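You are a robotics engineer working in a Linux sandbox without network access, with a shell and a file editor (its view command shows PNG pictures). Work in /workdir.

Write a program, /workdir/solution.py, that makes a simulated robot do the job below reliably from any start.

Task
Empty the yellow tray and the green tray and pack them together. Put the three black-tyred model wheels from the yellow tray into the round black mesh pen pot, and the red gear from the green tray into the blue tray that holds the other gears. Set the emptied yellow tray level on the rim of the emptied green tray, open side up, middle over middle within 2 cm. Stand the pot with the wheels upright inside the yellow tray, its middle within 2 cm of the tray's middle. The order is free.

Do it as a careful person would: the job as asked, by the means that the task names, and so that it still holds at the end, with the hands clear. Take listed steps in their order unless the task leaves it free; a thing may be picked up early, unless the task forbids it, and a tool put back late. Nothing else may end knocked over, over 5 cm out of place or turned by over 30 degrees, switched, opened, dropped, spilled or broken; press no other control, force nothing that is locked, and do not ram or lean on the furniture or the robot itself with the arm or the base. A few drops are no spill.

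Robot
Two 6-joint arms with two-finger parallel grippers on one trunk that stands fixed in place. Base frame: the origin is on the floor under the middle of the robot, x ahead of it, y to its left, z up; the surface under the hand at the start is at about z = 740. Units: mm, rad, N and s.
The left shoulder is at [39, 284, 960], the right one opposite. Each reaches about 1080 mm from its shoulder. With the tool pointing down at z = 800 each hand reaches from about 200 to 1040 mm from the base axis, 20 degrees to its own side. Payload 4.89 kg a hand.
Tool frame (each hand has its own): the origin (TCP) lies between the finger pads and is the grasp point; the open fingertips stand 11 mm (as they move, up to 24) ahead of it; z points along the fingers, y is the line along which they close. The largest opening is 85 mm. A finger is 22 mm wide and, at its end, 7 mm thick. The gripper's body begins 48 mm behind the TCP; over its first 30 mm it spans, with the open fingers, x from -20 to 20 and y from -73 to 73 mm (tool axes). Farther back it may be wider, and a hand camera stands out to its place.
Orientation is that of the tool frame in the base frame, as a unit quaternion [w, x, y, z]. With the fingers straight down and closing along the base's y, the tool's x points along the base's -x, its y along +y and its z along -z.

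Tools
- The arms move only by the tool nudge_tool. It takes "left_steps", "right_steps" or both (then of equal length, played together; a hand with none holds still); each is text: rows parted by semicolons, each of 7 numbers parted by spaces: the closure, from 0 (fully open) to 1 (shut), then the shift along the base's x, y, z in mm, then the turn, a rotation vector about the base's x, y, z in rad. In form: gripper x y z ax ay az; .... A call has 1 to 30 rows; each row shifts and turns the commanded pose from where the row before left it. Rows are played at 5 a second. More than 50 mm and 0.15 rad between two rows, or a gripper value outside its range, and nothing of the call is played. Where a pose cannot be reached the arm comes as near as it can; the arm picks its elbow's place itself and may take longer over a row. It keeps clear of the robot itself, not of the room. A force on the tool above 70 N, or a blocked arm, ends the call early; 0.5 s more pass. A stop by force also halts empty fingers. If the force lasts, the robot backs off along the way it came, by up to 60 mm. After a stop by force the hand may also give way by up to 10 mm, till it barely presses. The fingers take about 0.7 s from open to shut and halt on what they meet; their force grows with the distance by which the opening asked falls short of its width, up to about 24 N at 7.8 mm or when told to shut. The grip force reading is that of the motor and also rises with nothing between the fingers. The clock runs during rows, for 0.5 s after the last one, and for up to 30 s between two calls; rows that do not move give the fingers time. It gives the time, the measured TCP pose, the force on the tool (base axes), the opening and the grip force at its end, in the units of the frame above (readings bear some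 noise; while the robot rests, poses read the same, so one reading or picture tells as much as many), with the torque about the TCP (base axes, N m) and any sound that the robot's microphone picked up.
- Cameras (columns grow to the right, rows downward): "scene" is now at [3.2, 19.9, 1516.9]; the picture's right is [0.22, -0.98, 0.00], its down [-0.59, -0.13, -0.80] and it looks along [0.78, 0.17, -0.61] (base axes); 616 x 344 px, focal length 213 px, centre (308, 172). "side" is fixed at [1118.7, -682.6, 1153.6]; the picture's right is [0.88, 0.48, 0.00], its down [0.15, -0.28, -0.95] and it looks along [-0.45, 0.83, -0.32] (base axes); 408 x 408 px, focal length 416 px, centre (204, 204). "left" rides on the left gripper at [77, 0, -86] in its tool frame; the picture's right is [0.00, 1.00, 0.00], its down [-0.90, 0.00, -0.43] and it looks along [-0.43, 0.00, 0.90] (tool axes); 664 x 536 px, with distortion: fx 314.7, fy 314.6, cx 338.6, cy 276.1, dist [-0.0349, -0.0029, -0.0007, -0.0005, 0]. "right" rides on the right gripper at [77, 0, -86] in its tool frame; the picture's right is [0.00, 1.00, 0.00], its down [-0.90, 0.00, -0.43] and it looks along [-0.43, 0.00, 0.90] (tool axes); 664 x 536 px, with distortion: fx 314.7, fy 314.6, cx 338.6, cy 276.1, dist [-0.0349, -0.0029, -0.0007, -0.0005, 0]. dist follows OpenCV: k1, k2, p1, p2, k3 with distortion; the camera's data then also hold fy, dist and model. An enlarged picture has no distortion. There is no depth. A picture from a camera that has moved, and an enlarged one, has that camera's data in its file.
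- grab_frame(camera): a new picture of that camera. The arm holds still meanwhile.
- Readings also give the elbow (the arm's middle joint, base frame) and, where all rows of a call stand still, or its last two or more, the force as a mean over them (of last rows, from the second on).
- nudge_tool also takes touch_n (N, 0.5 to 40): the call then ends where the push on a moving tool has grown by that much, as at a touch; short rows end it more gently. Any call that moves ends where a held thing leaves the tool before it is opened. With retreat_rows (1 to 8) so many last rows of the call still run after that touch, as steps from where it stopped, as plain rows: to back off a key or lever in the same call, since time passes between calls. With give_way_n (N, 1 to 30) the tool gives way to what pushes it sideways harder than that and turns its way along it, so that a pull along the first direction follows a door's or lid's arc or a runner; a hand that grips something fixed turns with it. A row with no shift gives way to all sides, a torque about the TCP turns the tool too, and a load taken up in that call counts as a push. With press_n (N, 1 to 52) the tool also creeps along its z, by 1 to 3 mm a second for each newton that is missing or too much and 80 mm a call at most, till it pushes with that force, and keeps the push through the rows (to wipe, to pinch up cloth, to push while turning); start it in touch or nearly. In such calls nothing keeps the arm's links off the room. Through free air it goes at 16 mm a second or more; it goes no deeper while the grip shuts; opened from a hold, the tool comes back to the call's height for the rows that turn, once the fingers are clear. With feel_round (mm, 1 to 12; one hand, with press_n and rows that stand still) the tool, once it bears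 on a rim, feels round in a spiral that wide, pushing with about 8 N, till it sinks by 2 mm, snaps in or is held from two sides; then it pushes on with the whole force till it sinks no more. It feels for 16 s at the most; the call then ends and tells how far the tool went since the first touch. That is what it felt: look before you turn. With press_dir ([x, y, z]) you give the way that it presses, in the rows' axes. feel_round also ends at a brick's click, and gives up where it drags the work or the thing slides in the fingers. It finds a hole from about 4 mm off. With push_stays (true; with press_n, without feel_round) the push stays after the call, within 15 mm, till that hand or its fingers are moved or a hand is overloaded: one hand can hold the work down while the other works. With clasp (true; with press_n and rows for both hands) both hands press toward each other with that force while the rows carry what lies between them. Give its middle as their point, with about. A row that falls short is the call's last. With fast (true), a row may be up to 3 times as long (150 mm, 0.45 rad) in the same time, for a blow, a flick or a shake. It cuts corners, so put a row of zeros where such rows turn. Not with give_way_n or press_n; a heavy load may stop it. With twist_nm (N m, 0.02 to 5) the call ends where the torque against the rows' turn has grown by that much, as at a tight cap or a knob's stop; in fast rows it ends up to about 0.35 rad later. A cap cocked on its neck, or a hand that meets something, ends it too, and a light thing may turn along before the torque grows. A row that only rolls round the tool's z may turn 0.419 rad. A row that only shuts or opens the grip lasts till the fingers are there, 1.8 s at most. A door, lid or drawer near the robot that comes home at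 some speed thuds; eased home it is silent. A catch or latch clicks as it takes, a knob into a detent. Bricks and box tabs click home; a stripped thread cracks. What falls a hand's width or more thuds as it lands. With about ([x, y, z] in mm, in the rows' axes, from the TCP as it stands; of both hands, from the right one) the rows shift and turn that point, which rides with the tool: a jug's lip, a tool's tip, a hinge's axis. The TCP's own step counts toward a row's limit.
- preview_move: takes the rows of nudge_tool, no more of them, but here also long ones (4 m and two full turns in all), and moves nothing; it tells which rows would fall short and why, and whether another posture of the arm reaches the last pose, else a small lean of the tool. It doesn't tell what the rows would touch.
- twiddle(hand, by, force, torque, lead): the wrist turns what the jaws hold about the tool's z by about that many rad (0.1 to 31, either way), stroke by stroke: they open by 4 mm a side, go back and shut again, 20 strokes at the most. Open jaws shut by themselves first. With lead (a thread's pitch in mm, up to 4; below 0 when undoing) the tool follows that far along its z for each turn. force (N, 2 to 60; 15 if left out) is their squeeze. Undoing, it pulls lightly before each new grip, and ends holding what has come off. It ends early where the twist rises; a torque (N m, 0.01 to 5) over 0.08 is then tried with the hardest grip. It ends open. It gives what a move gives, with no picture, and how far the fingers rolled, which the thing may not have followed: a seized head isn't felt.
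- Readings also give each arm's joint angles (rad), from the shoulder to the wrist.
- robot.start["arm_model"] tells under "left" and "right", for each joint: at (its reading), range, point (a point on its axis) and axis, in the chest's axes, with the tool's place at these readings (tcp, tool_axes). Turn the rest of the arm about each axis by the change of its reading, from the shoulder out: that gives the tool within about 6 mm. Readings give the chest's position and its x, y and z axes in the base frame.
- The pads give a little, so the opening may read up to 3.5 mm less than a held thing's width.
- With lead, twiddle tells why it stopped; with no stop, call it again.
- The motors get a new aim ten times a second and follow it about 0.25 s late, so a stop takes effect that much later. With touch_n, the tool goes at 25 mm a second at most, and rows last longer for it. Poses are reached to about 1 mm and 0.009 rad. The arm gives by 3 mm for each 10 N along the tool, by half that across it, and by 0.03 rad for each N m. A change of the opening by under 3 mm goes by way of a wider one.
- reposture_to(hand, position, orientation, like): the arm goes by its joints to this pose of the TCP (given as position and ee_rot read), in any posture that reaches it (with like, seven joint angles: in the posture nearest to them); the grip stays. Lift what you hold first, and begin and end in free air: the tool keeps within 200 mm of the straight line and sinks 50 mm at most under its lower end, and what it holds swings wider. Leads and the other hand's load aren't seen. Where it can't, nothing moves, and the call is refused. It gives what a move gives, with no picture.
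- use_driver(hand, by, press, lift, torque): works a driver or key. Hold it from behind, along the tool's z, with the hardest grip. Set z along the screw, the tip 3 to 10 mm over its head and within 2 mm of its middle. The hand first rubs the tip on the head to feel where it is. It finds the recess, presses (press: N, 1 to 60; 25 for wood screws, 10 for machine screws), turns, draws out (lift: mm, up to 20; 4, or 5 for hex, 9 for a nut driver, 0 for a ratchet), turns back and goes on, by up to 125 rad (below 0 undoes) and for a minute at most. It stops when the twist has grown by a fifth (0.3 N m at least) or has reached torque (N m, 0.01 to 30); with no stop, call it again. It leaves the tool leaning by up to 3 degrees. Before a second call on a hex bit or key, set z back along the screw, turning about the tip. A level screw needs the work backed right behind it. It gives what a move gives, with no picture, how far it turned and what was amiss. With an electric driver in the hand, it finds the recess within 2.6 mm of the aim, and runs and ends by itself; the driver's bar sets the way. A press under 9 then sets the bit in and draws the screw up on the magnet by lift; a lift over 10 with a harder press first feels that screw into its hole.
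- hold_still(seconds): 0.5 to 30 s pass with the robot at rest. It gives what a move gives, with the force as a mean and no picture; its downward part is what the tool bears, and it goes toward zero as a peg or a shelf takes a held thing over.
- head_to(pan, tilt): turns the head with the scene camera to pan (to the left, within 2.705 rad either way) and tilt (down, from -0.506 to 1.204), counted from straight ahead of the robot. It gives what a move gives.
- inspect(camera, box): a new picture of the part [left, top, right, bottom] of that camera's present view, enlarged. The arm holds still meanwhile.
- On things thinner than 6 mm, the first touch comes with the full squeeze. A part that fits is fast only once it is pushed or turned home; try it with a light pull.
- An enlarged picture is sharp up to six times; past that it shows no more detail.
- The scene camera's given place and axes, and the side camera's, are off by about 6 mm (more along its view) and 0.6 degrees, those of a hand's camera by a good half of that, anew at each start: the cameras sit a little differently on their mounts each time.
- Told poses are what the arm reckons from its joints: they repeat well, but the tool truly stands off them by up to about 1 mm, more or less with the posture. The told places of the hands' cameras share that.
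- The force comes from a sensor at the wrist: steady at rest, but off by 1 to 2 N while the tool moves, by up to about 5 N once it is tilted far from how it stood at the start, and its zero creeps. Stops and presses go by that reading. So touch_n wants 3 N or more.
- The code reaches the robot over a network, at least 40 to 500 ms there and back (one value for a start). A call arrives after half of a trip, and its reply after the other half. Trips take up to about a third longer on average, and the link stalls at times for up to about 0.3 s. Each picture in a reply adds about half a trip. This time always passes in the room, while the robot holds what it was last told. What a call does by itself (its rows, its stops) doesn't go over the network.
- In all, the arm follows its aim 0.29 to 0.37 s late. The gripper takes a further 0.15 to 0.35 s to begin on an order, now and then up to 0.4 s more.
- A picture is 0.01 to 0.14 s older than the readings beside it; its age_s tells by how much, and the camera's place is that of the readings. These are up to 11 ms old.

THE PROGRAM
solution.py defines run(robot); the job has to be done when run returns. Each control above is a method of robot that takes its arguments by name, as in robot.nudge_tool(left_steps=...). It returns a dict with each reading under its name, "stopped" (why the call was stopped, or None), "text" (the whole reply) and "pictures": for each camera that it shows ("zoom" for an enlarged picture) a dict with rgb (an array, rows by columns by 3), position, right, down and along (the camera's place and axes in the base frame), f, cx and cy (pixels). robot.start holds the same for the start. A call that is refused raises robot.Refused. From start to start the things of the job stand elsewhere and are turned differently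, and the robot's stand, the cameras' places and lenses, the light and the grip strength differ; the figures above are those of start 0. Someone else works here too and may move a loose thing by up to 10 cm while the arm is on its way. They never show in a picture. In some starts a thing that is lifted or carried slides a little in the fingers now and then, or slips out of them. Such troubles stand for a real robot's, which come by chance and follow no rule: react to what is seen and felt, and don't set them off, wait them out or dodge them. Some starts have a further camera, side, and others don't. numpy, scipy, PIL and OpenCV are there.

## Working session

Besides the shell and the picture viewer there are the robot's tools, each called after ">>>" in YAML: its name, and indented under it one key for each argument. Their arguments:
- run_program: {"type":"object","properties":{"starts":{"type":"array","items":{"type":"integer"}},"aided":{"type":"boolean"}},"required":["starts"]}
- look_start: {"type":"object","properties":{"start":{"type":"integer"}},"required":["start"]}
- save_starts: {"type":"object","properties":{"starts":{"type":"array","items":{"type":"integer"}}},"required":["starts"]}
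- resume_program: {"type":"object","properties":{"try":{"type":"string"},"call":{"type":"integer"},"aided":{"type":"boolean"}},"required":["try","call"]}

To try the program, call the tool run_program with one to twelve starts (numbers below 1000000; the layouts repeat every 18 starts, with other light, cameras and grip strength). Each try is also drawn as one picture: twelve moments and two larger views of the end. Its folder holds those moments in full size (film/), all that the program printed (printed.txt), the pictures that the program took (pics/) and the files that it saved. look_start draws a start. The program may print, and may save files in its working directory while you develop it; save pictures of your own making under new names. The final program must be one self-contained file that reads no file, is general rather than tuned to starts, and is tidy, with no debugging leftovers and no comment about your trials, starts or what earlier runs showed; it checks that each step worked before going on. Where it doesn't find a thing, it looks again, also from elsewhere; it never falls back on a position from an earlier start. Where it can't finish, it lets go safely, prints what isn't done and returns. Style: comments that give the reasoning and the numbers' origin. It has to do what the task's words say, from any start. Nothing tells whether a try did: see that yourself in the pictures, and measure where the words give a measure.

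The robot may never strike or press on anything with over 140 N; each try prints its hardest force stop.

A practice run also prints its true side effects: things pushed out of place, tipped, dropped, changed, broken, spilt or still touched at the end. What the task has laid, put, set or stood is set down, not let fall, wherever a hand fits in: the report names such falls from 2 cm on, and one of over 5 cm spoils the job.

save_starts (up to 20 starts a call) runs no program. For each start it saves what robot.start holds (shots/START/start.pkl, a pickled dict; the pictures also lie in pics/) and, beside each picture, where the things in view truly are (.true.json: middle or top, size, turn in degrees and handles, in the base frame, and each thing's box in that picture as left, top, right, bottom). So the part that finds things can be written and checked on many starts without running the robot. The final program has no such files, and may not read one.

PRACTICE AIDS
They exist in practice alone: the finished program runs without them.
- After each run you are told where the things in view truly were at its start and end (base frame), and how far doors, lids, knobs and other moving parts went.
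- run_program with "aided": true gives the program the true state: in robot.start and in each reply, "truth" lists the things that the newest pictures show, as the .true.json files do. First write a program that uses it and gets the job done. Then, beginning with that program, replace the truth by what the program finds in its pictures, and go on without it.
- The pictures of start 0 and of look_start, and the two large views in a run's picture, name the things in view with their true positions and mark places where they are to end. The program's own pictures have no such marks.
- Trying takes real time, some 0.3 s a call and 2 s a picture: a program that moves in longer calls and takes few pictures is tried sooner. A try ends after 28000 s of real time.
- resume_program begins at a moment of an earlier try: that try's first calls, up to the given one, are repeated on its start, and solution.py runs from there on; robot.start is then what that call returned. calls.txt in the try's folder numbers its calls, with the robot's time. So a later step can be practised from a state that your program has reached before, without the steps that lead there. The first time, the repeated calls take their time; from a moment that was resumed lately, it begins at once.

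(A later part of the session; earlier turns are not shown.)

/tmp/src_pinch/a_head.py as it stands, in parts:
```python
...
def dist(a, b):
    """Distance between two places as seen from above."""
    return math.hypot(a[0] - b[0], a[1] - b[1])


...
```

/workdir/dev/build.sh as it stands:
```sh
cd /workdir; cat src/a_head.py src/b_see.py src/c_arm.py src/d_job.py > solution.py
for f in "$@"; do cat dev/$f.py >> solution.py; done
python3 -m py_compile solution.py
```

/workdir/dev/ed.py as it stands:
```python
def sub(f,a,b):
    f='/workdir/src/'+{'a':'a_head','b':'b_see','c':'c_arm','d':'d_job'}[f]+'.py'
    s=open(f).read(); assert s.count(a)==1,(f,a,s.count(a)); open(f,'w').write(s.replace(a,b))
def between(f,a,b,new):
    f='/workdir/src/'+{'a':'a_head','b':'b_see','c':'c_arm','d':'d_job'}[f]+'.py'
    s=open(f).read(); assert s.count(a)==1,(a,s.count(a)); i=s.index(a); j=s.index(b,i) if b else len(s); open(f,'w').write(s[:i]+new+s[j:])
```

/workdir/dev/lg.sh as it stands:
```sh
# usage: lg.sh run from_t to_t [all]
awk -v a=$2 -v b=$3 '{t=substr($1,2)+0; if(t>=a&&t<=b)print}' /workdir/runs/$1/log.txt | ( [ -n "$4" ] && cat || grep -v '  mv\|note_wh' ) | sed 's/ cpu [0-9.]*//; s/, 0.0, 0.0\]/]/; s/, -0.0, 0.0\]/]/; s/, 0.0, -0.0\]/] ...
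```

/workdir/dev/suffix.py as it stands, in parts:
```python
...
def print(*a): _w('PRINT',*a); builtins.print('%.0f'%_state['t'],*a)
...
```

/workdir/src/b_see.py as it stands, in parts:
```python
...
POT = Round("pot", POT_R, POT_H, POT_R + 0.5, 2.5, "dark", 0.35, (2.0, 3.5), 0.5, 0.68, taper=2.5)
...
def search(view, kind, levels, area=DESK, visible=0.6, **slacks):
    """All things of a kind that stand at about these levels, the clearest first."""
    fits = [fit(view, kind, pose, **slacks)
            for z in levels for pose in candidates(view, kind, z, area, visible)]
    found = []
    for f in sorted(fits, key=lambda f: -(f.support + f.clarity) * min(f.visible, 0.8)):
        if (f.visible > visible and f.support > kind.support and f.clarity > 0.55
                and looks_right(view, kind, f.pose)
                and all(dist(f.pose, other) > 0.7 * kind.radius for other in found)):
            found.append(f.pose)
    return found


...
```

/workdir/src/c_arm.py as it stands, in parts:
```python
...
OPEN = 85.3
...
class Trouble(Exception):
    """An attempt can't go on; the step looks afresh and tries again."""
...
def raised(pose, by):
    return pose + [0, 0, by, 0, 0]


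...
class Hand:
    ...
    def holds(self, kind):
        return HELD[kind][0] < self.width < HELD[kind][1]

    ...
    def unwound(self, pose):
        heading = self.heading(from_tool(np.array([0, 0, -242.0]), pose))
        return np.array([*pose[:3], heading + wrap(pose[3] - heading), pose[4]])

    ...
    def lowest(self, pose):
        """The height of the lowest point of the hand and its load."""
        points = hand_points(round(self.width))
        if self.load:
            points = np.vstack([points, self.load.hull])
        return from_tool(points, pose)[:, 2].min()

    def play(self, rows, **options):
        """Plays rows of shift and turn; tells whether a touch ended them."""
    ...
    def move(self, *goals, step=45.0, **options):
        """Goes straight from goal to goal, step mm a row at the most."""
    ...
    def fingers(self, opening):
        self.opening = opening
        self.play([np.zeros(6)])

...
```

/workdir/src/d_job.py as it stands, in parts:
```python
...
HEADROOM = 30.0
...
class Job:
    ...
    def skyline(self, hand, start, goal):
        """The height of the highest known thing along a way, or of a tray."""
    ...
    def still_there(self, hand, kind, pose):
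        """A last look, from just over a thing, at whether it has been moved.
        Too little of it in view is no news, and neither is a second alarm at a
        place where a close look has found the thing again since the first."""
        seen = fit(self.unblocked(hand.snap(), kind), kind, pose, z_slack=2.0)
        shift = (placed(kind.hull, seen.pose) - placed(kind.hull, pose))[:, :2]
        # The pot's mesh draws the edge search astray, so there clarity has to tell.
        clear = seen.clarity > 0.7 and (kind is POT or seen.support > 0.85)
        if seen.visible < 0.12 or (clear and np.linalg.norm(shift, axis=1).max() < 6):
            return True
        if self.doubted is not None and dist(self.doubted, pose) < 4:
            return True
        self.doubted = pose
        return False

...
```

```bash
cd /workdir && sed -n 420,660p src/d_job.py; cat dev/suffix.py; ls dev runs
```

```text
    def wheel_release(self, hand, pot):
        """Fingers round a wheel span 82 mm and the pot's mouth is 74 mm, so they
        stop 4 mm over the rim with the wheel hanging into the mouth."""
        pitches = [pitch for pitch in PITCHES if abs(pitch) < 0.45]
        for pose in self.releases(hand, pot[:3] + [0, 0, POT_H], 25, pitches=pitches):
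            fingertips = from_tool(hand_points(2 * WHEEL_R), pose)[:, 2].min()
            return raised(pose, pot[2] + POT_H + 4 - fingertips)
        raise Trouble("the pot is out of reach")

    # ----- the gear -----

    def gear_step(self):
        blue, view = self.locate(BLUE, self.left)
        taken = self.taken_floor(view, blue)
        gear, _ = self.locate(GEAR)
        if BLUE.outside(own_xy(gear, blue)) < -GEAR_R / 2:
            return True
        hand = self.nearest(gear)
        self.locate(GREEN, hand)
        gear[2] = self.ground(hand, gear)
        grasp = self.best_grasp(hand, self.across(GEAR, gear[:3] + [0, 0, 1]), 70, gear)
        self.approach(hand, GEAR, gear, grasp)
        # The gear is only 6 mm thick, so the floor is felt for.  The tips then
        # rise by what they gain in closing, and by 0.7 mm.
        gain = tip_ahead(2 * GEAR_R) - tip_ahead(grasp.opening)
        if not hand.creep(raised(grasp.pose, -gain - 8)) or hand.lowest(hand.pose) > gear[2] + 9:
            self.bumps += 1
            raise Trouble("the floor beside the gear wasn't felt where it should be")
        gear[2] = hand.lowest(hand.pose)
        hand.move(raised(hand.pose, gain + 0.7))
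        self.shut_on(hand, GEAR, gear)
        self.regrip(hand, grasp.opening)
        release = self.bring_over(hand, BLUE, lambda tray: self.gear_release(hand, tray, taken))
        hand.creep(raised(release, -4))
        if hand.pose[2] > release[2] + 17:
            raise Trouble("something is in the way in the blue tray")
        # Off what the fingers may bear on, so that opening doesn't shift it.
        hand.move(raised(hand.pose, 1.0))
        self.let_go(hand, 4.0)
        return False

    @staticmethod
    def taken_floor(view, tray):
        """The points of a tray's floor, in its own frame, that aren't blue."""
        xy = np.stack(np.meshgrid(np.arange(-88, 89, 2.0), np.arange(-58, 59, 2.0)), axis=-1)
        points = np.dstack([xy, np.full(xy.shape[:2], TRAY_FLOOR + GEAR_H / 2)])
        blue = view.sample(view.channel("blue"), view.project(placed(points, tray)))
        return xy[blue < 0.6 * np.percentile(blue, 75)]

    def gear_release(self, hand, tray, taken):
        """Over the barest bit of the blue tray's floor that the hand gets to.
        The tray may be beyond reach of an upright hand: the gear then goes in
        tilted, down to its edge, and settles by about a centimetre."""
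        inner = TRAY_HALF - TRAY_WALL - GEAR_R - 4
        spots = box(np.linspace(-inner[0], inner[0], 33), np.linspace(-inner[1], inner[1], 19), [TRAY_FLOOR])
        gaps = np.linalg.norm(spots[:, None, :2] - taken, axis=2)
        covered = np.maximum(GEAR_R + 4 - gaps, 0).sum(axis=1) / 100
        yaws = hand.heading(tray) + np.array([0, 2.8, -2.8, 0.4, -0.4, 2.4, -2.4])
        best = (math.inf, None)
        for i in np.argsort(covered):
            if covered[i] > best[0]:
                break
            for yaw in yaws:
                pose = next(self.releases(hand, placed(spots[i], tray), 70, [yaw], PITCHES), None)
                if pose is not None and covered[i] + 8 * abs(pose[4]) < best[0]:
                    pose = raised(pose, tray[2] + TRAY_FLOOR - hand.lowest(pose))
                    if self.clearance(hand, pose, 2 * GEAR_R + 8) > 3.5:
                        best = (covered[i] + 8 * abs(pose[4]), pose)
        if best[1] is None:
            raise Trouble("the blue tray is out of reach")
        return best[1]

    # ----- the yellow tray -----

    def centred_on_green(self, hand, yellow):
        """Under the yellow tray, two sides of the green one show from low over
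        a corner; they have to be where a centred tray would have them."""
        corners = [unit(yellow[3] + angle) for angle in np.radians([45, 135, 225, 315])]
        corner = max(corners, key=lambda c: c @ (hand.base - yellow[:3])[:2])
        view = self.unblocked(self.look(hand, yellow[:3], np.array([*(280 * corner), 160])), GREEN)
        green = max((fit(view, GREEN, level_pose([*yellow[:2], hand.table], yellow[3] + turn), z_slack=1.0)
                     for turn in (STACK_TURN, -STACK_TURN)), key=lambda found: found.support)
        if green.support < 0.6 or green.visible < 0.25:
            return False
        self.at[GREEN] = green.pose
        return dist(green.pose, yellow) < CENTRED

    def stack_step(self):
        hand = self.left
        yellow, _ = self.locate(YELLOW, hand)
        if yellow[2] < hand.table + 10 and tilt(yellow) < 0.06:
            self.locate(GREEN, hand)
        elif (abs(yellow[2] - hand.table - TRAY_H) < 7 and tilt(yellow) < 0.06
              and self.centred_on_green(hand, yellow)):
            return True
        if POT in self.at and YELLOW.outside(own_xy(self.at[POT], yellow)) < 0:
            self.park_pot()
            return False
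        if self.vacated is None:
            self.vacated = np.array([*yellow[:2], hand.table])
        # The middle of a long wall is pinched: the weight then has the least
        # lever and doesn't twist the tray between the pads.
        tips = np.array([0, 0, tip_ahead(TRAY_WALL)])
        walls = [placed(np.array([0, s * (TRAY_HALF[1] - TRAY_WALL / 2), 13]), yellow) for s in (1, -1)]
        grasp = self.best_grasp(hand, [
            Option(tips, wall, yellow[3] + turn, opening, opening / 2 - 3, 0)
            for opening in (24, 14) for wall in walls for turn in (0, math.pi)], 70, yellow)
        self.reach_for(hand, YELLOW, yellow, grasp, short=10)
        self.shut_on(hand, YELLOW, yellow)

        def release(under):
            yaws = [under[3] + turn + half for turn in (STACK_TURN, -STACK_TURN) for half in (0, math.pi)]
            yaws.sort(key=lambda yaw: abs(wrap(yaw - grasp.pose[3])))
            for pose in self.releases(hand, under[:3] + [0, 0, TRAY_H], 25, yaws):
                return pose
            raise Trouble("the green tray is out of reach")

        self.set_down(hand, self.bring_over(hand, GREEN, release))
        return False

    # ----- the pot -----

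    def pot_grasp(self, hand, pot, place):
        """The pot is gripped across, so that it hangs straight and would drop
        straight, at a pitch with which the hand also gets to a place.  That
        leaves only 2.5 mm beside each open pad, so the fingers come down short
        of its middle, with the tips 30 mm below the rim."""
        pad, up = np.array([0, 0, tip_ahead(2 * POT_R) - 14]), np.array([0, 0, POT_H - 16])
        pitches = [pitch for pitch in PITCHES if pitch >= 0 and hand.reaches(
            raised(pose_with(pad, place + up, hand.heading(place), pitch), 70))]
        return self.best_grasp(hand, [
            Option(pad, placed(up, pot) - [*(POT_ENTRY * unit(yaw)), 0], yaw, OPEN, 6, 0)
            for yaw in hand.heading(pot) + np.arange(-2.8, 2.81, 0.2)], 140, pot, pitches)

    def carrier(self, place):
        """The hand that is best placed to bring the pot to a place, if any is."""
        grasps = {hand: self.pot_grasp(hand, self.at[POT], place) for hand in self.hands.values()}
        return max((hand for hand in grasps if grasps[hand]), key=lambda hand: grasps[hand].score, default=None)

    def take_pot(self, hand, place):
        pot, _ = self.locate(POT, hand)
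        grasp = self.pot_grasp(hand, pot, place)
        self.reach_for(hand, POT, pot, grasp, short=8)
        hand.creep(grasp.pose + [*(POT_ENTRY * unit(grasp.pose[3])), 0, 0, 0])
        self.pot_stood = False
        self.shut_on(hand, POT, pot)

    def pot_release(self, hand, place):
        for pose in self.releases(hand, place, 60):
            return pose
        raise Trouble("the place for the pot is out of reach")

    def park_pot(self):
        """Stands the pot where the yellow tray stood, which is free for sure."""
        hand = self.carrier(self.vacated)
        if hand is None:
            raise Trouble("the pot is out of reach")
        self.take_pot(hand, self.vacated)
        release = self.pot_release(hand, self.vacated)
        self.hover(hand, release)
        self.set_down(hand, release)

    def pot_step(self):
        floor = self.at[YELLOW][:3] + [0, 0, TRAY_FLOOR]
        pot, _ = self.locate(POT)
        if self.pot_stood and abs(pot[2] - floor[2]) < 8 and tilt(pot) < 0.06 and dist(pot, floor) < CENTRED:
            return True
        hand = self.carrier(floor)
        if hand is None:
            # No arm spans the whole way, so the pot is first brought nearer.
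            self.park_pot()
            return False
        self.take_pot(hand, floor)
        self.set_down(hand, self.bring_over(
            hand, YELLOW, lambda tray: self.pot_release(hand, tray[:3] + [0, 0, TRAY_FLOOR])))
        self.pot_stood = True
        return False

    # ----- all of it -----

    def calibration_step(self):
        """Each camera is calibrated over the things that its hand will take."""
        for hand, kinds in ((self.left, [YELLOW, GEAR]), (self.right, [YELLOW])):
            if not hand.mount.any():
                places = [self.locate(kind, hand)[0][:3] for kind in kinds]
                self.calibrate(hand, np.mean(places, axis=0))
        return True

    def withdraw_step(self):
        for hand in self.hands.values():
            self.hop(hand, self.home(hand))
        return True

    def free_hands(self):
        """After a trouble a load goes back to where it was taken, and shut
        fingers open and come clear."""
        for hand in self.hands.values():
            if hand.load and hand.holds(hand.load.kind):
                self.hover(hand, hand.load.taken)
                hand.creep(raised(hand.load.taken, -6))
            if hand.opening == 0:
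                self.let_go(hand, 3.0 if hand.width > 20 else 7.0)

    def attempt(self, step, rounds):
        """A step looks, and either finds its work done or does a piece of it.
        So every piece is checked, and done again if it has failed."""
        for _ in range(rounds):
            try:
                self.free_hands()
                if step():
                    return True
            except (Trouble, self.refused) as trouble:
                print(f"Looking again: {trouble}.")
        return False

    def run(self):
        self.attempt(self.calibration_step, 3)
        wheels = self.attempt(self.wheels_step, 14)
        gear = self.attempt(self.gear_step, 8)
        stack = pot = False
        # The second pass checks that the pot hasn't shifted the tray under it.
        for _ in range(2 if gear and wheels else 0):
            stack = self.attempt(self.stack_step, 8)
            pot = stack and self.attempt(self.pot_step, 8)
            if not pot:
                break
        clear = self.attempt(self.withdraw_step, 4)
        undone = [what for what, done in (
            ("not all three wheels are in the pot", wheels),
            ("the red gear is not in the blue tray", gear),
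            ("the yellow tray is not level and centred on the green one", stack),
            ("the pot is not upright and centred in the yellow tray", pot),
            ("the hands are not clear", clear)) if not done]
        print(f"Not done: {'; '.join(undone)}." if undone else "Done.")


def run(robot):
    Job(robot).run()

# ---- dev logging ----
import builtins, time as _time
_log=open('log.txt','w'); _state={'t':0,'n':0,'truth':{}}
def _w(*a): _log.write('[%.0f #%d] '%(_state['t'],_state['n'])+' '.join(map(str,a))+'\n'); _log.flush()
def print(*a): _w('PRINT',*a); builtins.print('%.0f'%_state['t'],*a)
def _r(v): return None if v is None else np.round(np.array(v,float),2).tolist()
class _Spy:
    def __init__(s,r): s._r=r; s.start=r.start; s.Refused=r.Refused
    def __getattr__(s,n):
        f=getattr(s._r,n)
        def g(**k):
            r=f(**k); _state['n']+=1; _state['t']=r.get('t',_state['t'])
            if n=='nudge_tool':
                h='left' if 'left_steps' in k else 'right'
                _w('  mv',h,k[h+'_steps'].count(';')+1,'touch' if 'touch_n' in k else '',r[h+'_position'],'F',r[h+'_force'],'w',r[h+'_grip_width'],(r['stopped'] or '').replace('the force on the tool changed by as much as was asked','TOUCH')[:110],*[x for x in r['text'].split('\n') if 'sound' in x or 'heard' in x])
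            if 'truth' in r and r['truth']:
                T=r['truth']; T=T['things'] if isinstance(T,dict) else T
                now={(t['name'][:6],tuple(t['centre']),t['yaw'] if 'tray' in t['name'] else 0,t['tilt']) for t in T if t['name'] in('model wheel','pen pot','wheels tray','spare gears tray','thirty-six-tooth gear','gears tray') and 'centre' in t}
                new=now-set(_state['truth']); _state['truth'].update(dict.fromkeys(new))
                if new: _w('  TRUE',sorted(new))
            return r
        return g
def _trace(cls,name,fmt):
    f=getattr(cls,name); static=isinstance(cls.__dict__[name],staticmethod)
    def g(*a,**k):
        t0=_time.process_time(); r=f(*a,**k); _w(name,fmt(a,r),'cpu %.1f'%(_time.process_time()-t0)); return r
    setattr(cls,name,staticmethod(g) if static else g)
_trace(Job,'close_look',lambda a,r:(a[1].side,a[2].name,r and _r(r[0])))
_trace(Job,'note_wheels',lambda a,r:[_r(w[:3]) for w in a[0].wheels])
_trace(Job,'calibrate',lambda a,r:(a[1].side,r,_r(a[1].mount[:3]),_r(np.degrees(a[1].mount[3:])),_r(a[1].table)))
_trace(Job,'best_grasp',lambda a,r:r and (_r(r.pose),r.opening,_r(r.score)))
_trace(Job,'centred_on_green',lambda a,r:(r,_r(a[0].at.get(GREEN))))
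_trace(Job,'wheels_in',lambda a,r:r)
_trace(Job,'gear_release',lambda a,r:_r(r))
_fit=fit
def _still(s,hand,kind,pose,_f=Job.still_there):
    global fit
    def spy(*a,**k):
        r=_fit(*a,**k); _w('  still?',kind.name,_r(r.pose-pose),_r(r.support),_r(r.visible),'clar',_r(r.clarity)); return r
    fit=spy
    try: return _f(s,hand,kind,pose)
    finally: fit=_fit
Job.still_there=_still
_run=run
def run(robot): _run(_Spy(robot))
dev:
aided.py
aided_head.py
base.py
build.sh
ed.py
edge.py
evalsee.py
evalstill.py
geom.py
geom2.py
geom3.py
lg.sh
lib.py
list.py
lp.sh
m.png
m0.png
m1.png
m2.png
mos.py
odd.py
pic.sh
suffix.py

runs:
002_start0
003_start0
004_start0
005_start0
006_start1
006_start2
006_start3
006_start4
006_start5
006_start6
006_start7
006_start8
007_start11
007_start15
007_start17
007_start9
009_start0
010_start0
011_start0
012_start1
012_start2
012_start3
012_start4
013_start1
013_start2
013_start5
013_start6
013_start7
013_start8
014_start10
014_start11
014_start12
014_start13
014_start14
014_start9
015_start0
015_start13
015_start15
015_start16
015_start17
015_start3
016_start0
016_start1
016_start17
016_start8
017_start100
017_start101
017_start102
017_start103
017_start104
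017_start105
017_start106
017_start107
```

```bash
cd /workdir && cat > /tmp/e.py <<'EOF'
exec(open('dev/ed.py').read())
sub('d','''        # The pot's mesh draws the edge search astray, so there clarity has to tell.
        clear = seen.clarity > 0.7 and (kind is POT or seen.support > 0.85)
        if seen.visible < 0.12 or (clear and np.linalg.norm(shift, axis=1).max() < 6):
''','''        if seen.visible < 0.12 or (seen.clarity > 0.7 and np.linalg.norm(shift, axis=1).max() < 6):
''')
sub('b','f.clarity > 0.55','f.clarity > 0.45')
EOF
python3 /tmp/e.py; export OMP_NUM_THREADS=1; sh dev/build.sh suffix; cat dev/evalsee.py; (timeout 550 python3 dev/evalsee.py yp > /tmp/yp.txt 2>&1 &) ; timeout 550 python3 dev/evalsee.py wrgb | tail -30; sleep 5; tail -30 /tmp/yp.txt
```

```text
exec(open('/workdir/dev/lib.py').read())
import collections
from multiprocessing import Pool
def one(a):
    tag,v,T=a; out=[]
    for kind in KK:
        z=744 if kind in (WHEEL,GEAR) else 740
        levels=[z]+([780] if kind is YELLOW else [784] if kind is POT else [])
        F=[settled(v,kind,p,levels) for p in search(v,kind,levels)]
        tt=[p for k,p in T if k.name==kind.name and (kind is not GEAR or p[0]<850)]
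        for i,f in enumerate(F):
            r=fit(v,kind,f)
            near=[t for t in tt if dist(f,t)<18]
            if not near: out.append(('FALSE',tag,kind.name,i,f[:4].round(0).tolist(),round(r.support,2),round(r.visible,2),'cl',round(r.clarity,2)))
            else: out.append(('ok',kind.name,r.support,f[2]-z,r.pose[2]-z,r.clarity))
        for t in tt:
            if not any(dist(f,t)<18 for f in F):
                f=fit(v,kind,t)
                if f.visible>0.6: out.append(('MISS',tag,kind.name,t[:3].tolist(),round(f.support,2),round(f.visible,2),'cl',round(f.clarity,2),looks_right(v,kind,f.pose)))
    return out
KK=[dict(y=YELLOW,g=GREEN,b=BLUE,p=POT,w=WHEEL,r=GEAR)[c] for c in sys.argv[1]]
A=((tag+str(i),v,T) for tag,V,T in itertools.chain(datasets(),shots()) for i,v in enumerate(V))
cv2.setNumThreads(0)
R=[r for a in A for r in one(a)]
for r in R:
    if r[0]!='ok': print(*r)
for k in KK:
    a=np.array([r[2:] for r in R if r[0]=='ok' and r[1]==k.name]); print(k.name,len(a),'support',np.percentile(a[:,0],[0,5,25,50]).round(2),'dz',np.percentile(a[:,1],[0,100]).round(1),np.percentile(a[:,2],[0,5,50,95,100]).round(1),'clar',np.percentile(a[:,3],[0,5,25,50]).round(2))
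MISS 007_start11left3 wheel [766.0, 50.0, 744.0] 0.78 1.0 cl 0.57 True
MISS 007_start15left3 wheel [816.0, 50.0, 744.0] 0.82 1.0 cl 0.72 True
MISS 007_start17left3 wheel [716.0, 100.0, 744.0] 0.82 1.0 cl 0.55 True
MISS 007_start9left3 wheel [766.0, 100.0, 744.0] 0.83 1.0 cl 0.78 True
MISS shots/15left0 red gear [790.0, 250.0, 744.0] 0.68 1.0 cl 0.25 False
MISS shots/16left0 red gear [828.0, 103.0, 744.0] 0.0 1.0 cl 0.0 False
MISS shots/1020right0 green tray [740.0, 300.0, 740.0] 0.88 0.61 cl 0.84 True
MISS shots/1027left0 blue tray [969.0, 128.0, 740.0] 0.79 0.62 cl 0.63 True
wheel 318 support [0.9 1.  1.  1. ] dz [0. 0.] [-6.7 -4.6  0.5  2.5  3.6] clar [0.87 0.96 1.   1.  ]
red gear 93 support [0.88 1.   1.   1.  ] dz [0. 0.] [-5.5 -2.2  0.7  6.7  9.5] clar [0.77 0.88 1.   1.  ]
green tray 81 support [0.74 0.83 0.87 0.88] dz [-13.9   0. ] [-17.3 -13.6  -4.9   0.7   5.3] clar [0.54 0.67 0.79 0.83]
blue tray 55 support [0.75 0.84 0.94 0.99] dz [0. 0.] [-10.8  -9.4  -1.6   3.2   6.9] clar [0.52 0.65 0.76 0.97]
FALSE 007_start11right0 pot 1 [764.0, 26.0, 784.0, 0.0] 0.64 0.78 cl 0.46
FALSE 007_start17right2 pot 0 [859.0, 237.0, 784.0, 0.0] 0.72 0.64 cl 0.58
FALSE 009left5 yellow tray 1 [649.0, 38.0, 795.0, 3.0] 0.76 0.62 cl 0.68
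FALSE 009left5 pot 0 [793.0, -197.0, 740.0, 0.0] 0.93 0.78 cl 0.81
MISS 009left5 pot [802.0, -217.0, 740.0] 0.45 0.61 cl 0.16 True
MISS shots/4left0 pot [726.0, -171.0, 740.0] 0.64 0.65 cl 0.74 True
FALSE shots/1020right0 pot 1 [728.0, 50.0, 740.0, -0.0] 0.72 0.69 cl 0.75
yellow tray 118 support [0.78 0.85 0.88 0.97] dz [0. 0.] [-10.7  -9.9  -4.7   1.5   5.3] clar [0.66 0.72 0.8  0.94]
pot 60 support [0.75 0.85 0.94 1.  ] dz [0. 0.] [-2.6 -1.1  4.3  8.2  8.8] clar [0.75 0.77 0.93 0.99]
```

```bash
cd /workdir && cat > /tmp/e.py <<'EOF'
exec(open('dev/ed.py').read())
sub('b','f.clarity > 0.45','f.clarity > 0.5')
EOF
python3 /tmp/e.py; cat dev/odd.py dev/lp.sh dev/pic.sh; for r in 013 014 015 016 017; do for d in runs/${r}_*; do echo "$d: $(grep -h PRINT $d/log.txt | sed 's/PRINT Looking again://' | tr '\n' ' ' | cut -c1-330)"; done; done
```

```text
import sys,re,glob,math
for f in sorted(glob.glob(f'/workdir/runs/{sys.argv[1]}*/log.txt'),key=lambda s:(s.split('_')[0],int(re.search(r'start(\d+)',s)[1]))):
    out=[]; lastw={}; L=open(f).read().split('\n')
    for l in L:
        h=l.split('] ')[0]+']'
        if 'PRINT' in l and 'Done.' not in l: out.append(l)
        m=re.search(r'still\? ([a-z ]+) (\[.*\]) (\S+) (\S+) clar (\S+)',l)
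        if m:
            d=eval(m[2])
            if math.hypot(*d[:2])>3 or float(m[3])<(0.6 if m[1]=='pot' else 0.9) or float(m[5])<0.78 or float(m[4])<0.25: out.append(l)
        m=re.search(r"close_look (\(.*\))",l)
        if m:
            r=eval(m[1])
            if r[2] is None or abs(r[2][4])+abs(r[2][5])>0.005: out.append(l)
        m=re.search(r"best_grasp (.*) cpu",l)
        if m and (m[1]=='None' or eval(m[1])[2]<0): out.append(l)
        if 'sound' in l or 'heard' in l: out.append(h+' '+l[l.index(' w '):])
        if 'centred_on_green (False' in l: out.append(l)
        m=re.search(r"mv (\w+) \d+ +\w* ?\[.*?\] F (\[.*?\])",l)
        if m and max(map(abs,eval(m[2])))>14: out.append(l)
    print('==',f.split('/')[-2],L[-2][:40])
    for l in out: print('  ',re.sub(r' cpu [0-9.]*','',l)[:170])
W=${W:-210} sh /workdir/dev/lg.sh $1 $2 $3 all | grep -v note_wh | sed "s/('model ', ([0-9., -]*), 0, [0-9]*),\? \?/w /g; s/; the commanded pose.*//"
# usage: pic.sh run call -> picture file of that grab call
python3 - "$@" <<'PY'
import sys,glob
run=sys.argv[1]; calls=[l.split() for l in open(f'/workdir/runs/{run}/calls.txt')]
g=[int(c[0]) for c in calls if c[-1]=='grab_frame']
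P=[p for p in sorted(glob.glob(f'/workdir/runs/{run}/pics/*.png'),key=lambda p:int(p.split('/')[-1].split('_')[0])) if not p.split('/')[-1].startswith('000')]
for c in sys.argv[2:]: print(P[g.index(int(c))])
PY
runs/013_start1: [360 #176] PRINT Done. 
runs/013_start2: [400 #155] PRINT Done. 
runs/013_start5: [350 #155] PRINT Done. 
runs/013_start6: [321 #155] PRINT Done. 
runs/013_start7: [346 #155] PRINT Done. 
runs/013_start8: [368 #160] PRINT Done. 
runs/014_start10: [320 #145] PRINT Done. 
runs/014_start11: [327 #155] PRINT Done. 
runs/014_start12: [385 #157] PRINT Done. 
runs/014_start13: [148 #65]  the wheel has slipped out of the fingers. [380 #173] PRINT Done. 
runs/014_start14: [330 #157] PRINT Done. 
runs/014_start9: [304 #144] PRINT Done. 
runs/015_start0: [300 #141]  the pot has slipped out of the fingers. [352 #170] PRINT Done. 
runs/015_start13: [357 #161] PRINT Done. 
runs/015_start15: [358 #163] PRINT Done. 
runs/015_start16: [354 #156] PRINT Done. 
runs/015_start17: [303 #144]  the pot has slipped out of the fingers. [322 #157]  the pot has slipped out of the fingers. [354 #174]  the pot can't be found. [388 #190]  the pot can't be found. [423 #206]  the pot can't be found. [457 #222]  the pot can't be found. [491 #238]  the pot can't be found. [497 #240] PRINT Not done: the pot is not upri
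runs/015_start3: [376 #158] PRINT Done. 
runs/016_start0: [277 #129]  the pot has slipped out of the fingers. [347 #160] PRINT Done. 
runs/016_start1: [261 #128]  the pot is no longer where it was seen. [316 #154] PRINT Done. 
runs/016_start17: [323 #152] PRINT Done. 
runs/016_start8: [334 #147] PRINT Done. 
runs/017_start100: [322 #144] PRINT Done. 
runs/017_start101: [326 #150] PRINT Done. 
runs/017_start102: [307 #147] PRINT Done. 
runs/017_start103: [309 #144] PRINT Done. 
runs/017_start104: [218 #97]  the red gear has slipped out of the fingers. [347 #154] PRINT Done. 
runs/017_start105: [359 #146] PRINT Done. 
runs/017_start106: [321 #151] PRINT Done. 
runs/017_start107: [297 #133]  the pot has slipped out of the fingers. [368 #166] PRINT Done. 
```

```bash
cd /workdir && cat > dev/inject.py <<'EOF'

# ---- dev: injected releases ----
import fcntl as _fc
with open('/workdir/dev/queue.txt','r+') as _q:
    _fc.flock(_q,_fc.LOCK_EX); _L=_q.read().split('\n'); _q.seek(0); _q.truncate(); _q.write('\n'.join(_L[1:]))
_plan=[p.split() for p in _L[0].split(';') if p.strip()]     # kind, distance (mm) left to the goal of the first long carry
print('INJECT',_plan)
_hop=Job.hop
def _inj(self,hand,goal):
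    if hand.load and _plan and hand.load.kind.name.split()[0]==_plan[0][0] and dist(hand.pose,goal)>60:
        left=float(_plan.pop(0)[1]); start,goal=hand.pose,hand.unwound(goal)
        level=self.skyline(hand,start,goal)+HEADROOM
        way=[raised(p,max(0,level-hand.lowest(p))) for p in (start,goal)]
        f=max(0,1-left/dist(start,goal))
        hand.move(way[0],way[0]+f*(way[1]-way[0]),step=30.)
        load,hand.load=hand.load,None
        hand.fingers(min(OPEN,hand.width+10)); hand.play([np.zeros(6)]*3); hand.fingers(0.0); hand.load=load
        if not hand.holds(load.kind): raise Trouble('injected slip')
    _hop(self,hand,goal)
Job.hop=_inj
EOF
printf 'yellow 190\nyellow 130\nyellow 70\nyellow 25\n' > dev/queue.txt; sh dev/build.sh suffix inject
```

```text
(no output)
```

>>> run_program:
  starts: [0,4,9,16]
  aided: true

```text
start 0: the program ran to its end; ended at 341 s after 162 calls; force stops 0; side effects: none; picture: runs/018_start0/film.png
truly, at the start (base frame, mm): model wheel middle [766.0, 50.0, 755.0], turned -52.0 degrees; pen pot middle [802.0, -217.0, 789.0], turned -161.0 degrees; model wheel middle [714.0, -10.0, 755.0], turned -58.0 degrees; model wheel middle [766.0, -70.0, 755.0], turned -62.0 degrees; thirty-six-tooth gear middle [740.0, 250.0, 747.0], turned -90.0 degrees; gears tray top [968.0, 105.0, 743.0], turned -45.0 degrees; wheels tray middle [740.0, -10.0, 760.0], turned -90.0 degrees; spare gears tray middle [740.0, 250.0, 760.0], turned -90.0 degrees; wheels tray top [740.0, -10.0, 743.0], turned -90.0 degrees; nine-hole beam middle [910.0, -260.0, 745.0], turned -28.0 degrees
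truly, at the end (base frame, mm): model wheel middle [740.0, 248.0, 843.0], turned -53.0 degrees; pen pot middle [741.0, 248.0, 833.0], turned -164.0 degrees; model wheel middle [740.0, 244.0, 799.0], turned -63.0 degrees; model wheel middle [741.0, 249.0, 821.0], turned -64.0 degrees; thirty-six-tooth gear middle [1019.0, 78.0, 747.0], turned -98.0 degrees; gears tray top [968.0, 105.0, 743.0], turned -45.0 degrees; wheels tray middle [741.0, 249.0, 800.0], turned -105.0 degrees; spare gears tray middle [740.0, 250.0, 760.0], turned -90.0 degrees; wheels tray top [741.0, 249.0, 783.0], turned -105.0 degrees
truly, parts that move: generator crank turns from 0 (shut) to 360 (open) degrees: -0 at the start, -0 to -0 on the way, -0 at the end; kitchen scale tare button slides from 0 (shut) to 2 (open) mm: -0 at the start, -0 to -0 on the way, -0 at the end; charger lid turns from 0 (shut) to 110 (open) degrees: -0 at the start, -0 to -0 on the way, -0 at the end; main mouse second button slides from 0 (shut) to 1 (open) mm: -0 at the start, -0 to -0 on the way, -0 at the end; top drawer slides from 0 (shut) to 380 (open) mm: 0 at the start, 0 to 0 on the way, 0 at the end; eject button slides from 0 (shut) to 2 (open) mm: -0 at the start, -0 to -0 on the way, -0 at the end
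0 INJECT [['yellow', '25']]
238 Looking again: injected slip.
341 Done.

start 4: the program ran to its end; ended at 372 s after 182 calls; force stops 0; side effects: none; picture: runs/018_start4/film.png
truly, at the start (base frame, mm): model wheel middle [716.0, 50.0, 755.0], turned -52.0 degrees; pen pot middle [726.0, -171.0, 789.0], turned 106.0 degrees; model wheel middle [664.0, -10.0, 755.0], turned -58.0 degrees; model wheel middle [716.0, -70.0, 755.0], turned -62.0 degrees; thirty-six-tooth gear middle [690.0, 250.0, 747.0], turned -90.0 degrees; gears tray top [913.0, 61.0, 743.0], turned 107.0 degrees; wheels tray middle [690.0, -10.0, 760.0], turned -90.0 degrees; spare gears tray middle [690.0, 250.0, 760.0], turned -90.0 degrees; wheels tray top [690.0, -10.0, 743.0], turned -90.0 degrees
truly, at the end (base frame, mm): model wheel middle [690.0, 251.0, 843.0], turned -52.0 degrees; pen pot middle [694.0, 249.0, 833.0], turned 106.0 degrees; model wheel middle [696.0, 245.0, 799.0], turned -59.0 degrees; model wheel middle [697.0, 255.0, 821.0], turned -63.0 degrees; thirty-six-tooth gear middle [885.0, 102.0, 747.0], turned -124.0 degrees; gears tray top [913.0, 61.0, 743.0], turned 107.0 degrees; wheels tray middle [692.0, 249.0, 800.0], turned -75.0 degrees; spare gears tray middle [690.0, 250.0, 760.0], turned -90.0 degrees; wheels tray top [692.0, 249.0, 783.0], turned -75.0 degrees; main mouse middle [716.0, 624.0, 761.0], turned -48.0 degrees; hard mouse pad middle [687.0, 643.0, 741.0], turned -87.0 degrees
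truly, parts that move: generator crank turns from 0 (shut) to 360 (open) degrees: -0 at the start, -0 to -0 on the way, -0 at the end; generator pinion turns from 0 (shut) to 360 (open) degrees: 0 at the start, 0 to 0 on the way, 0 at the end; charger lid turns from 0 (shut) to 110 (open) degrees: -0 at the start, -0 to -0 on the way, -0 at the end; main mouse second button slides from 0 (shut) to 1 (open) mm: -0 at the start, -0 to -0 on the way, -0 at the end
0 INJECT [['yellow', '130']]
265 Looking again: injected slip.
276 Looking again: the yellow tray is no longer where it was seen.
372 Done.

start 9: the program ran to its end; ended at 497 s after 247 calls; force stops 0; side effects: spare gear tray was pushed out of place; picture: runs/018_start9/film.png
truly, at the start (base frame, mm): model wheel middle [766.0, 100.0, 755.0], turned -52.0 degrees; pen pot middle [667.0, -167.0, 789.0], turned -106.0 degrees; model wheel middle [714.0, 40.0, 755.0], turned -58.0 degrees; model wheel middle [766.0, -20.0, 755.0], turned -62.0 degrees; thirty-six-tooth gear middle [740.0, 300.0, 747.0], turned -90.0 degrees; gears tray top [976.0, 156.0, 743.0], turned -113.0 degrees; wheels tray middle [740.0, 40.0, 760.0], turned -90.0 degrees; spare gears tray middle [740.0, 300.0, 760.0], turned -90.0 degrees; wheels tray top [740.0, 40.0, 743.0], turned -90.0 degrees
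truly, at the end (base frame, mm): model wheel middle [736.0, 360.0, 843.0], turned -55.0 degrees; pen pot middle [731.0, 362.0, 833.0], turned -108.0 degrees; model wheel middle [732.0, 363.0, 799.0], turned -66.0 degrees; model wheel middle [733.0, 363.0, 821.0], turned -65.0 degrees; thirty-six-tooth gear middle [971.0, 106.0, 747.0], turned 62.0 degrees; gears tray top [976.0, 156.0, 743.0], turned -113.0 degrees; wheels tray middle [731.0, 365.0, 800.0], turned -111.0 degrees; spare gears tray middle [732.0, 368.0, 760.0], turned -96.0 degrees; wheels tray top [731.0, 365.0, 783.0], turned -111.0 degrees
truly, parts that move: generator crank turns from 0 (shut) to 360 (open) degrees: -0 at the start, -0 to -0 on the way, -0 at the end; top drawer slides from 0 (shut) to 380 (open) mm: 0 at the start, 0 to 0 on the way, 0 at the end; charger lid turns from 0 (shut) to 110 (open) degrees: -0 at the start, -0 to -0 on the way, -0 at the end; eject button slides from 0 (shut) to 2 (open) mm: -0 at the start, -0 to -0 on the way, -0 at the end; disc tray slides from 0 (shut) to 140 (open) mm: 0 at the start, 0 to 0 on the way, 0 at the end
0 INJECT [['yellow', '70']]
303 Looking again: the pot has slipped out of the fingers.
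453 Looking again: the pot has slipped out of the fingers.
497 Done.

start 16: the program ran to its end; ended at 351 s after 157 calls; force stops 0; side effects: none; picture: runs/018_start16/film.png
truly, at the start (base frame, mm): model wheel middle [716.0, 50.0, 755.0], turned -52.0 degrees; pen pot middle [702.0, -405.0, 789.0], turned 129.0 degrees; model wheel middle [664.0, -10.0, 755.0], turned -58.0 degrees; model wheel middle [716.0, -70.0, 755.0], turned -62.0 degrees; thirty-six-tooth gear middle [690.0, 250.0, 747.0], turned -90.0 degrees; gears tray top [882.0, 65.0, 743.0], turned 172.0 degrees; wheels tray middle [690.0, -10.0, 760.0], turned -90.0 degrees; spare gears tray middle [690.0, 250.0, 760.0], turned -90.0 degrees; wheels tray top [690.0, -10.0, 743.0], turned -90.0 degrees; thirty-six-tooth gear middle [828.0, 103.0, 747.0], turned -176.0 degrees
truly, at the end (base frame, mm): model wheel middle [690.0, 251.0, 821.0], turned -45.0 degrees; pen pot middle [689.0, 250.0, 833.0], turned 134.0 degrees; model wheel middle [690.0, 249.0, 799.0], turned -56.0 degrees; model wheel middle [690.0, 250.0, 843.0], turned -57.0 degrees; thirty-six-tooth gear middle [831.0, 55.0, 747.0], turned -101.0 degrees; gears tray top [882.0, 65.0, 743.0], turned 172.0 degrees; wheels tray middle [689.0, 250.0, 800.0], turned -105.0 degrees; spare gears tray middle [690.0, 250.0, 760.0], turned -90.0 degrees; wheels tray top [689.0, 250.0, 783.0], turned -105.0 degrees; programming lead plug middle [832.0, 669.0, 968.0], turned -90.0 degrees; main mouse middle [716.0, 624.0, 761.0], turned -48.0 degrees; hard mouse pad middle [687.0, 643.0, 741.0], turned -87.0 degrees
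truly, parts that move: generator crank turns from 0 (shut) to 360 (open) degrees: -0 at the start, -0 to -0 on the way, -0 at the end; generator pinion turns from 0 (shut) to 360 (open) degrees: 0 at the start, 0 to 0 on the way, 0 at the end; top drawer slides from 0 (shut) to 380 (open) mm: 0 at the start, 0 to 0 on the way, 0 at the end; kitchen scale tare button slides from 0 (shut) to 2 (open) mm: -0 at the start, -0 to -0 on the way, -0 at the end; middle drawer slides from 0 (shut) to 380 (open) mm: 0 at the start, 0 to 0 on the way, 0 at the end; charger lid turns from 0 (shut) to 110 (open) degrees: -0 at the start, -0 to -0 on the way, -0 at the end; main mouse second button slides from 0 (shut) to 1 (open) mm: -0 at the start, -0 to -0 on the way, -0 at the end; main mouse wheel turns from 0 (shut) to 360 (open) degrees: -0 at the start, -0 to -0 on the way, -0 at the end
0 INJECT [['yellow', '190']]
245 Looking again: injected slip.
350 Done.
```

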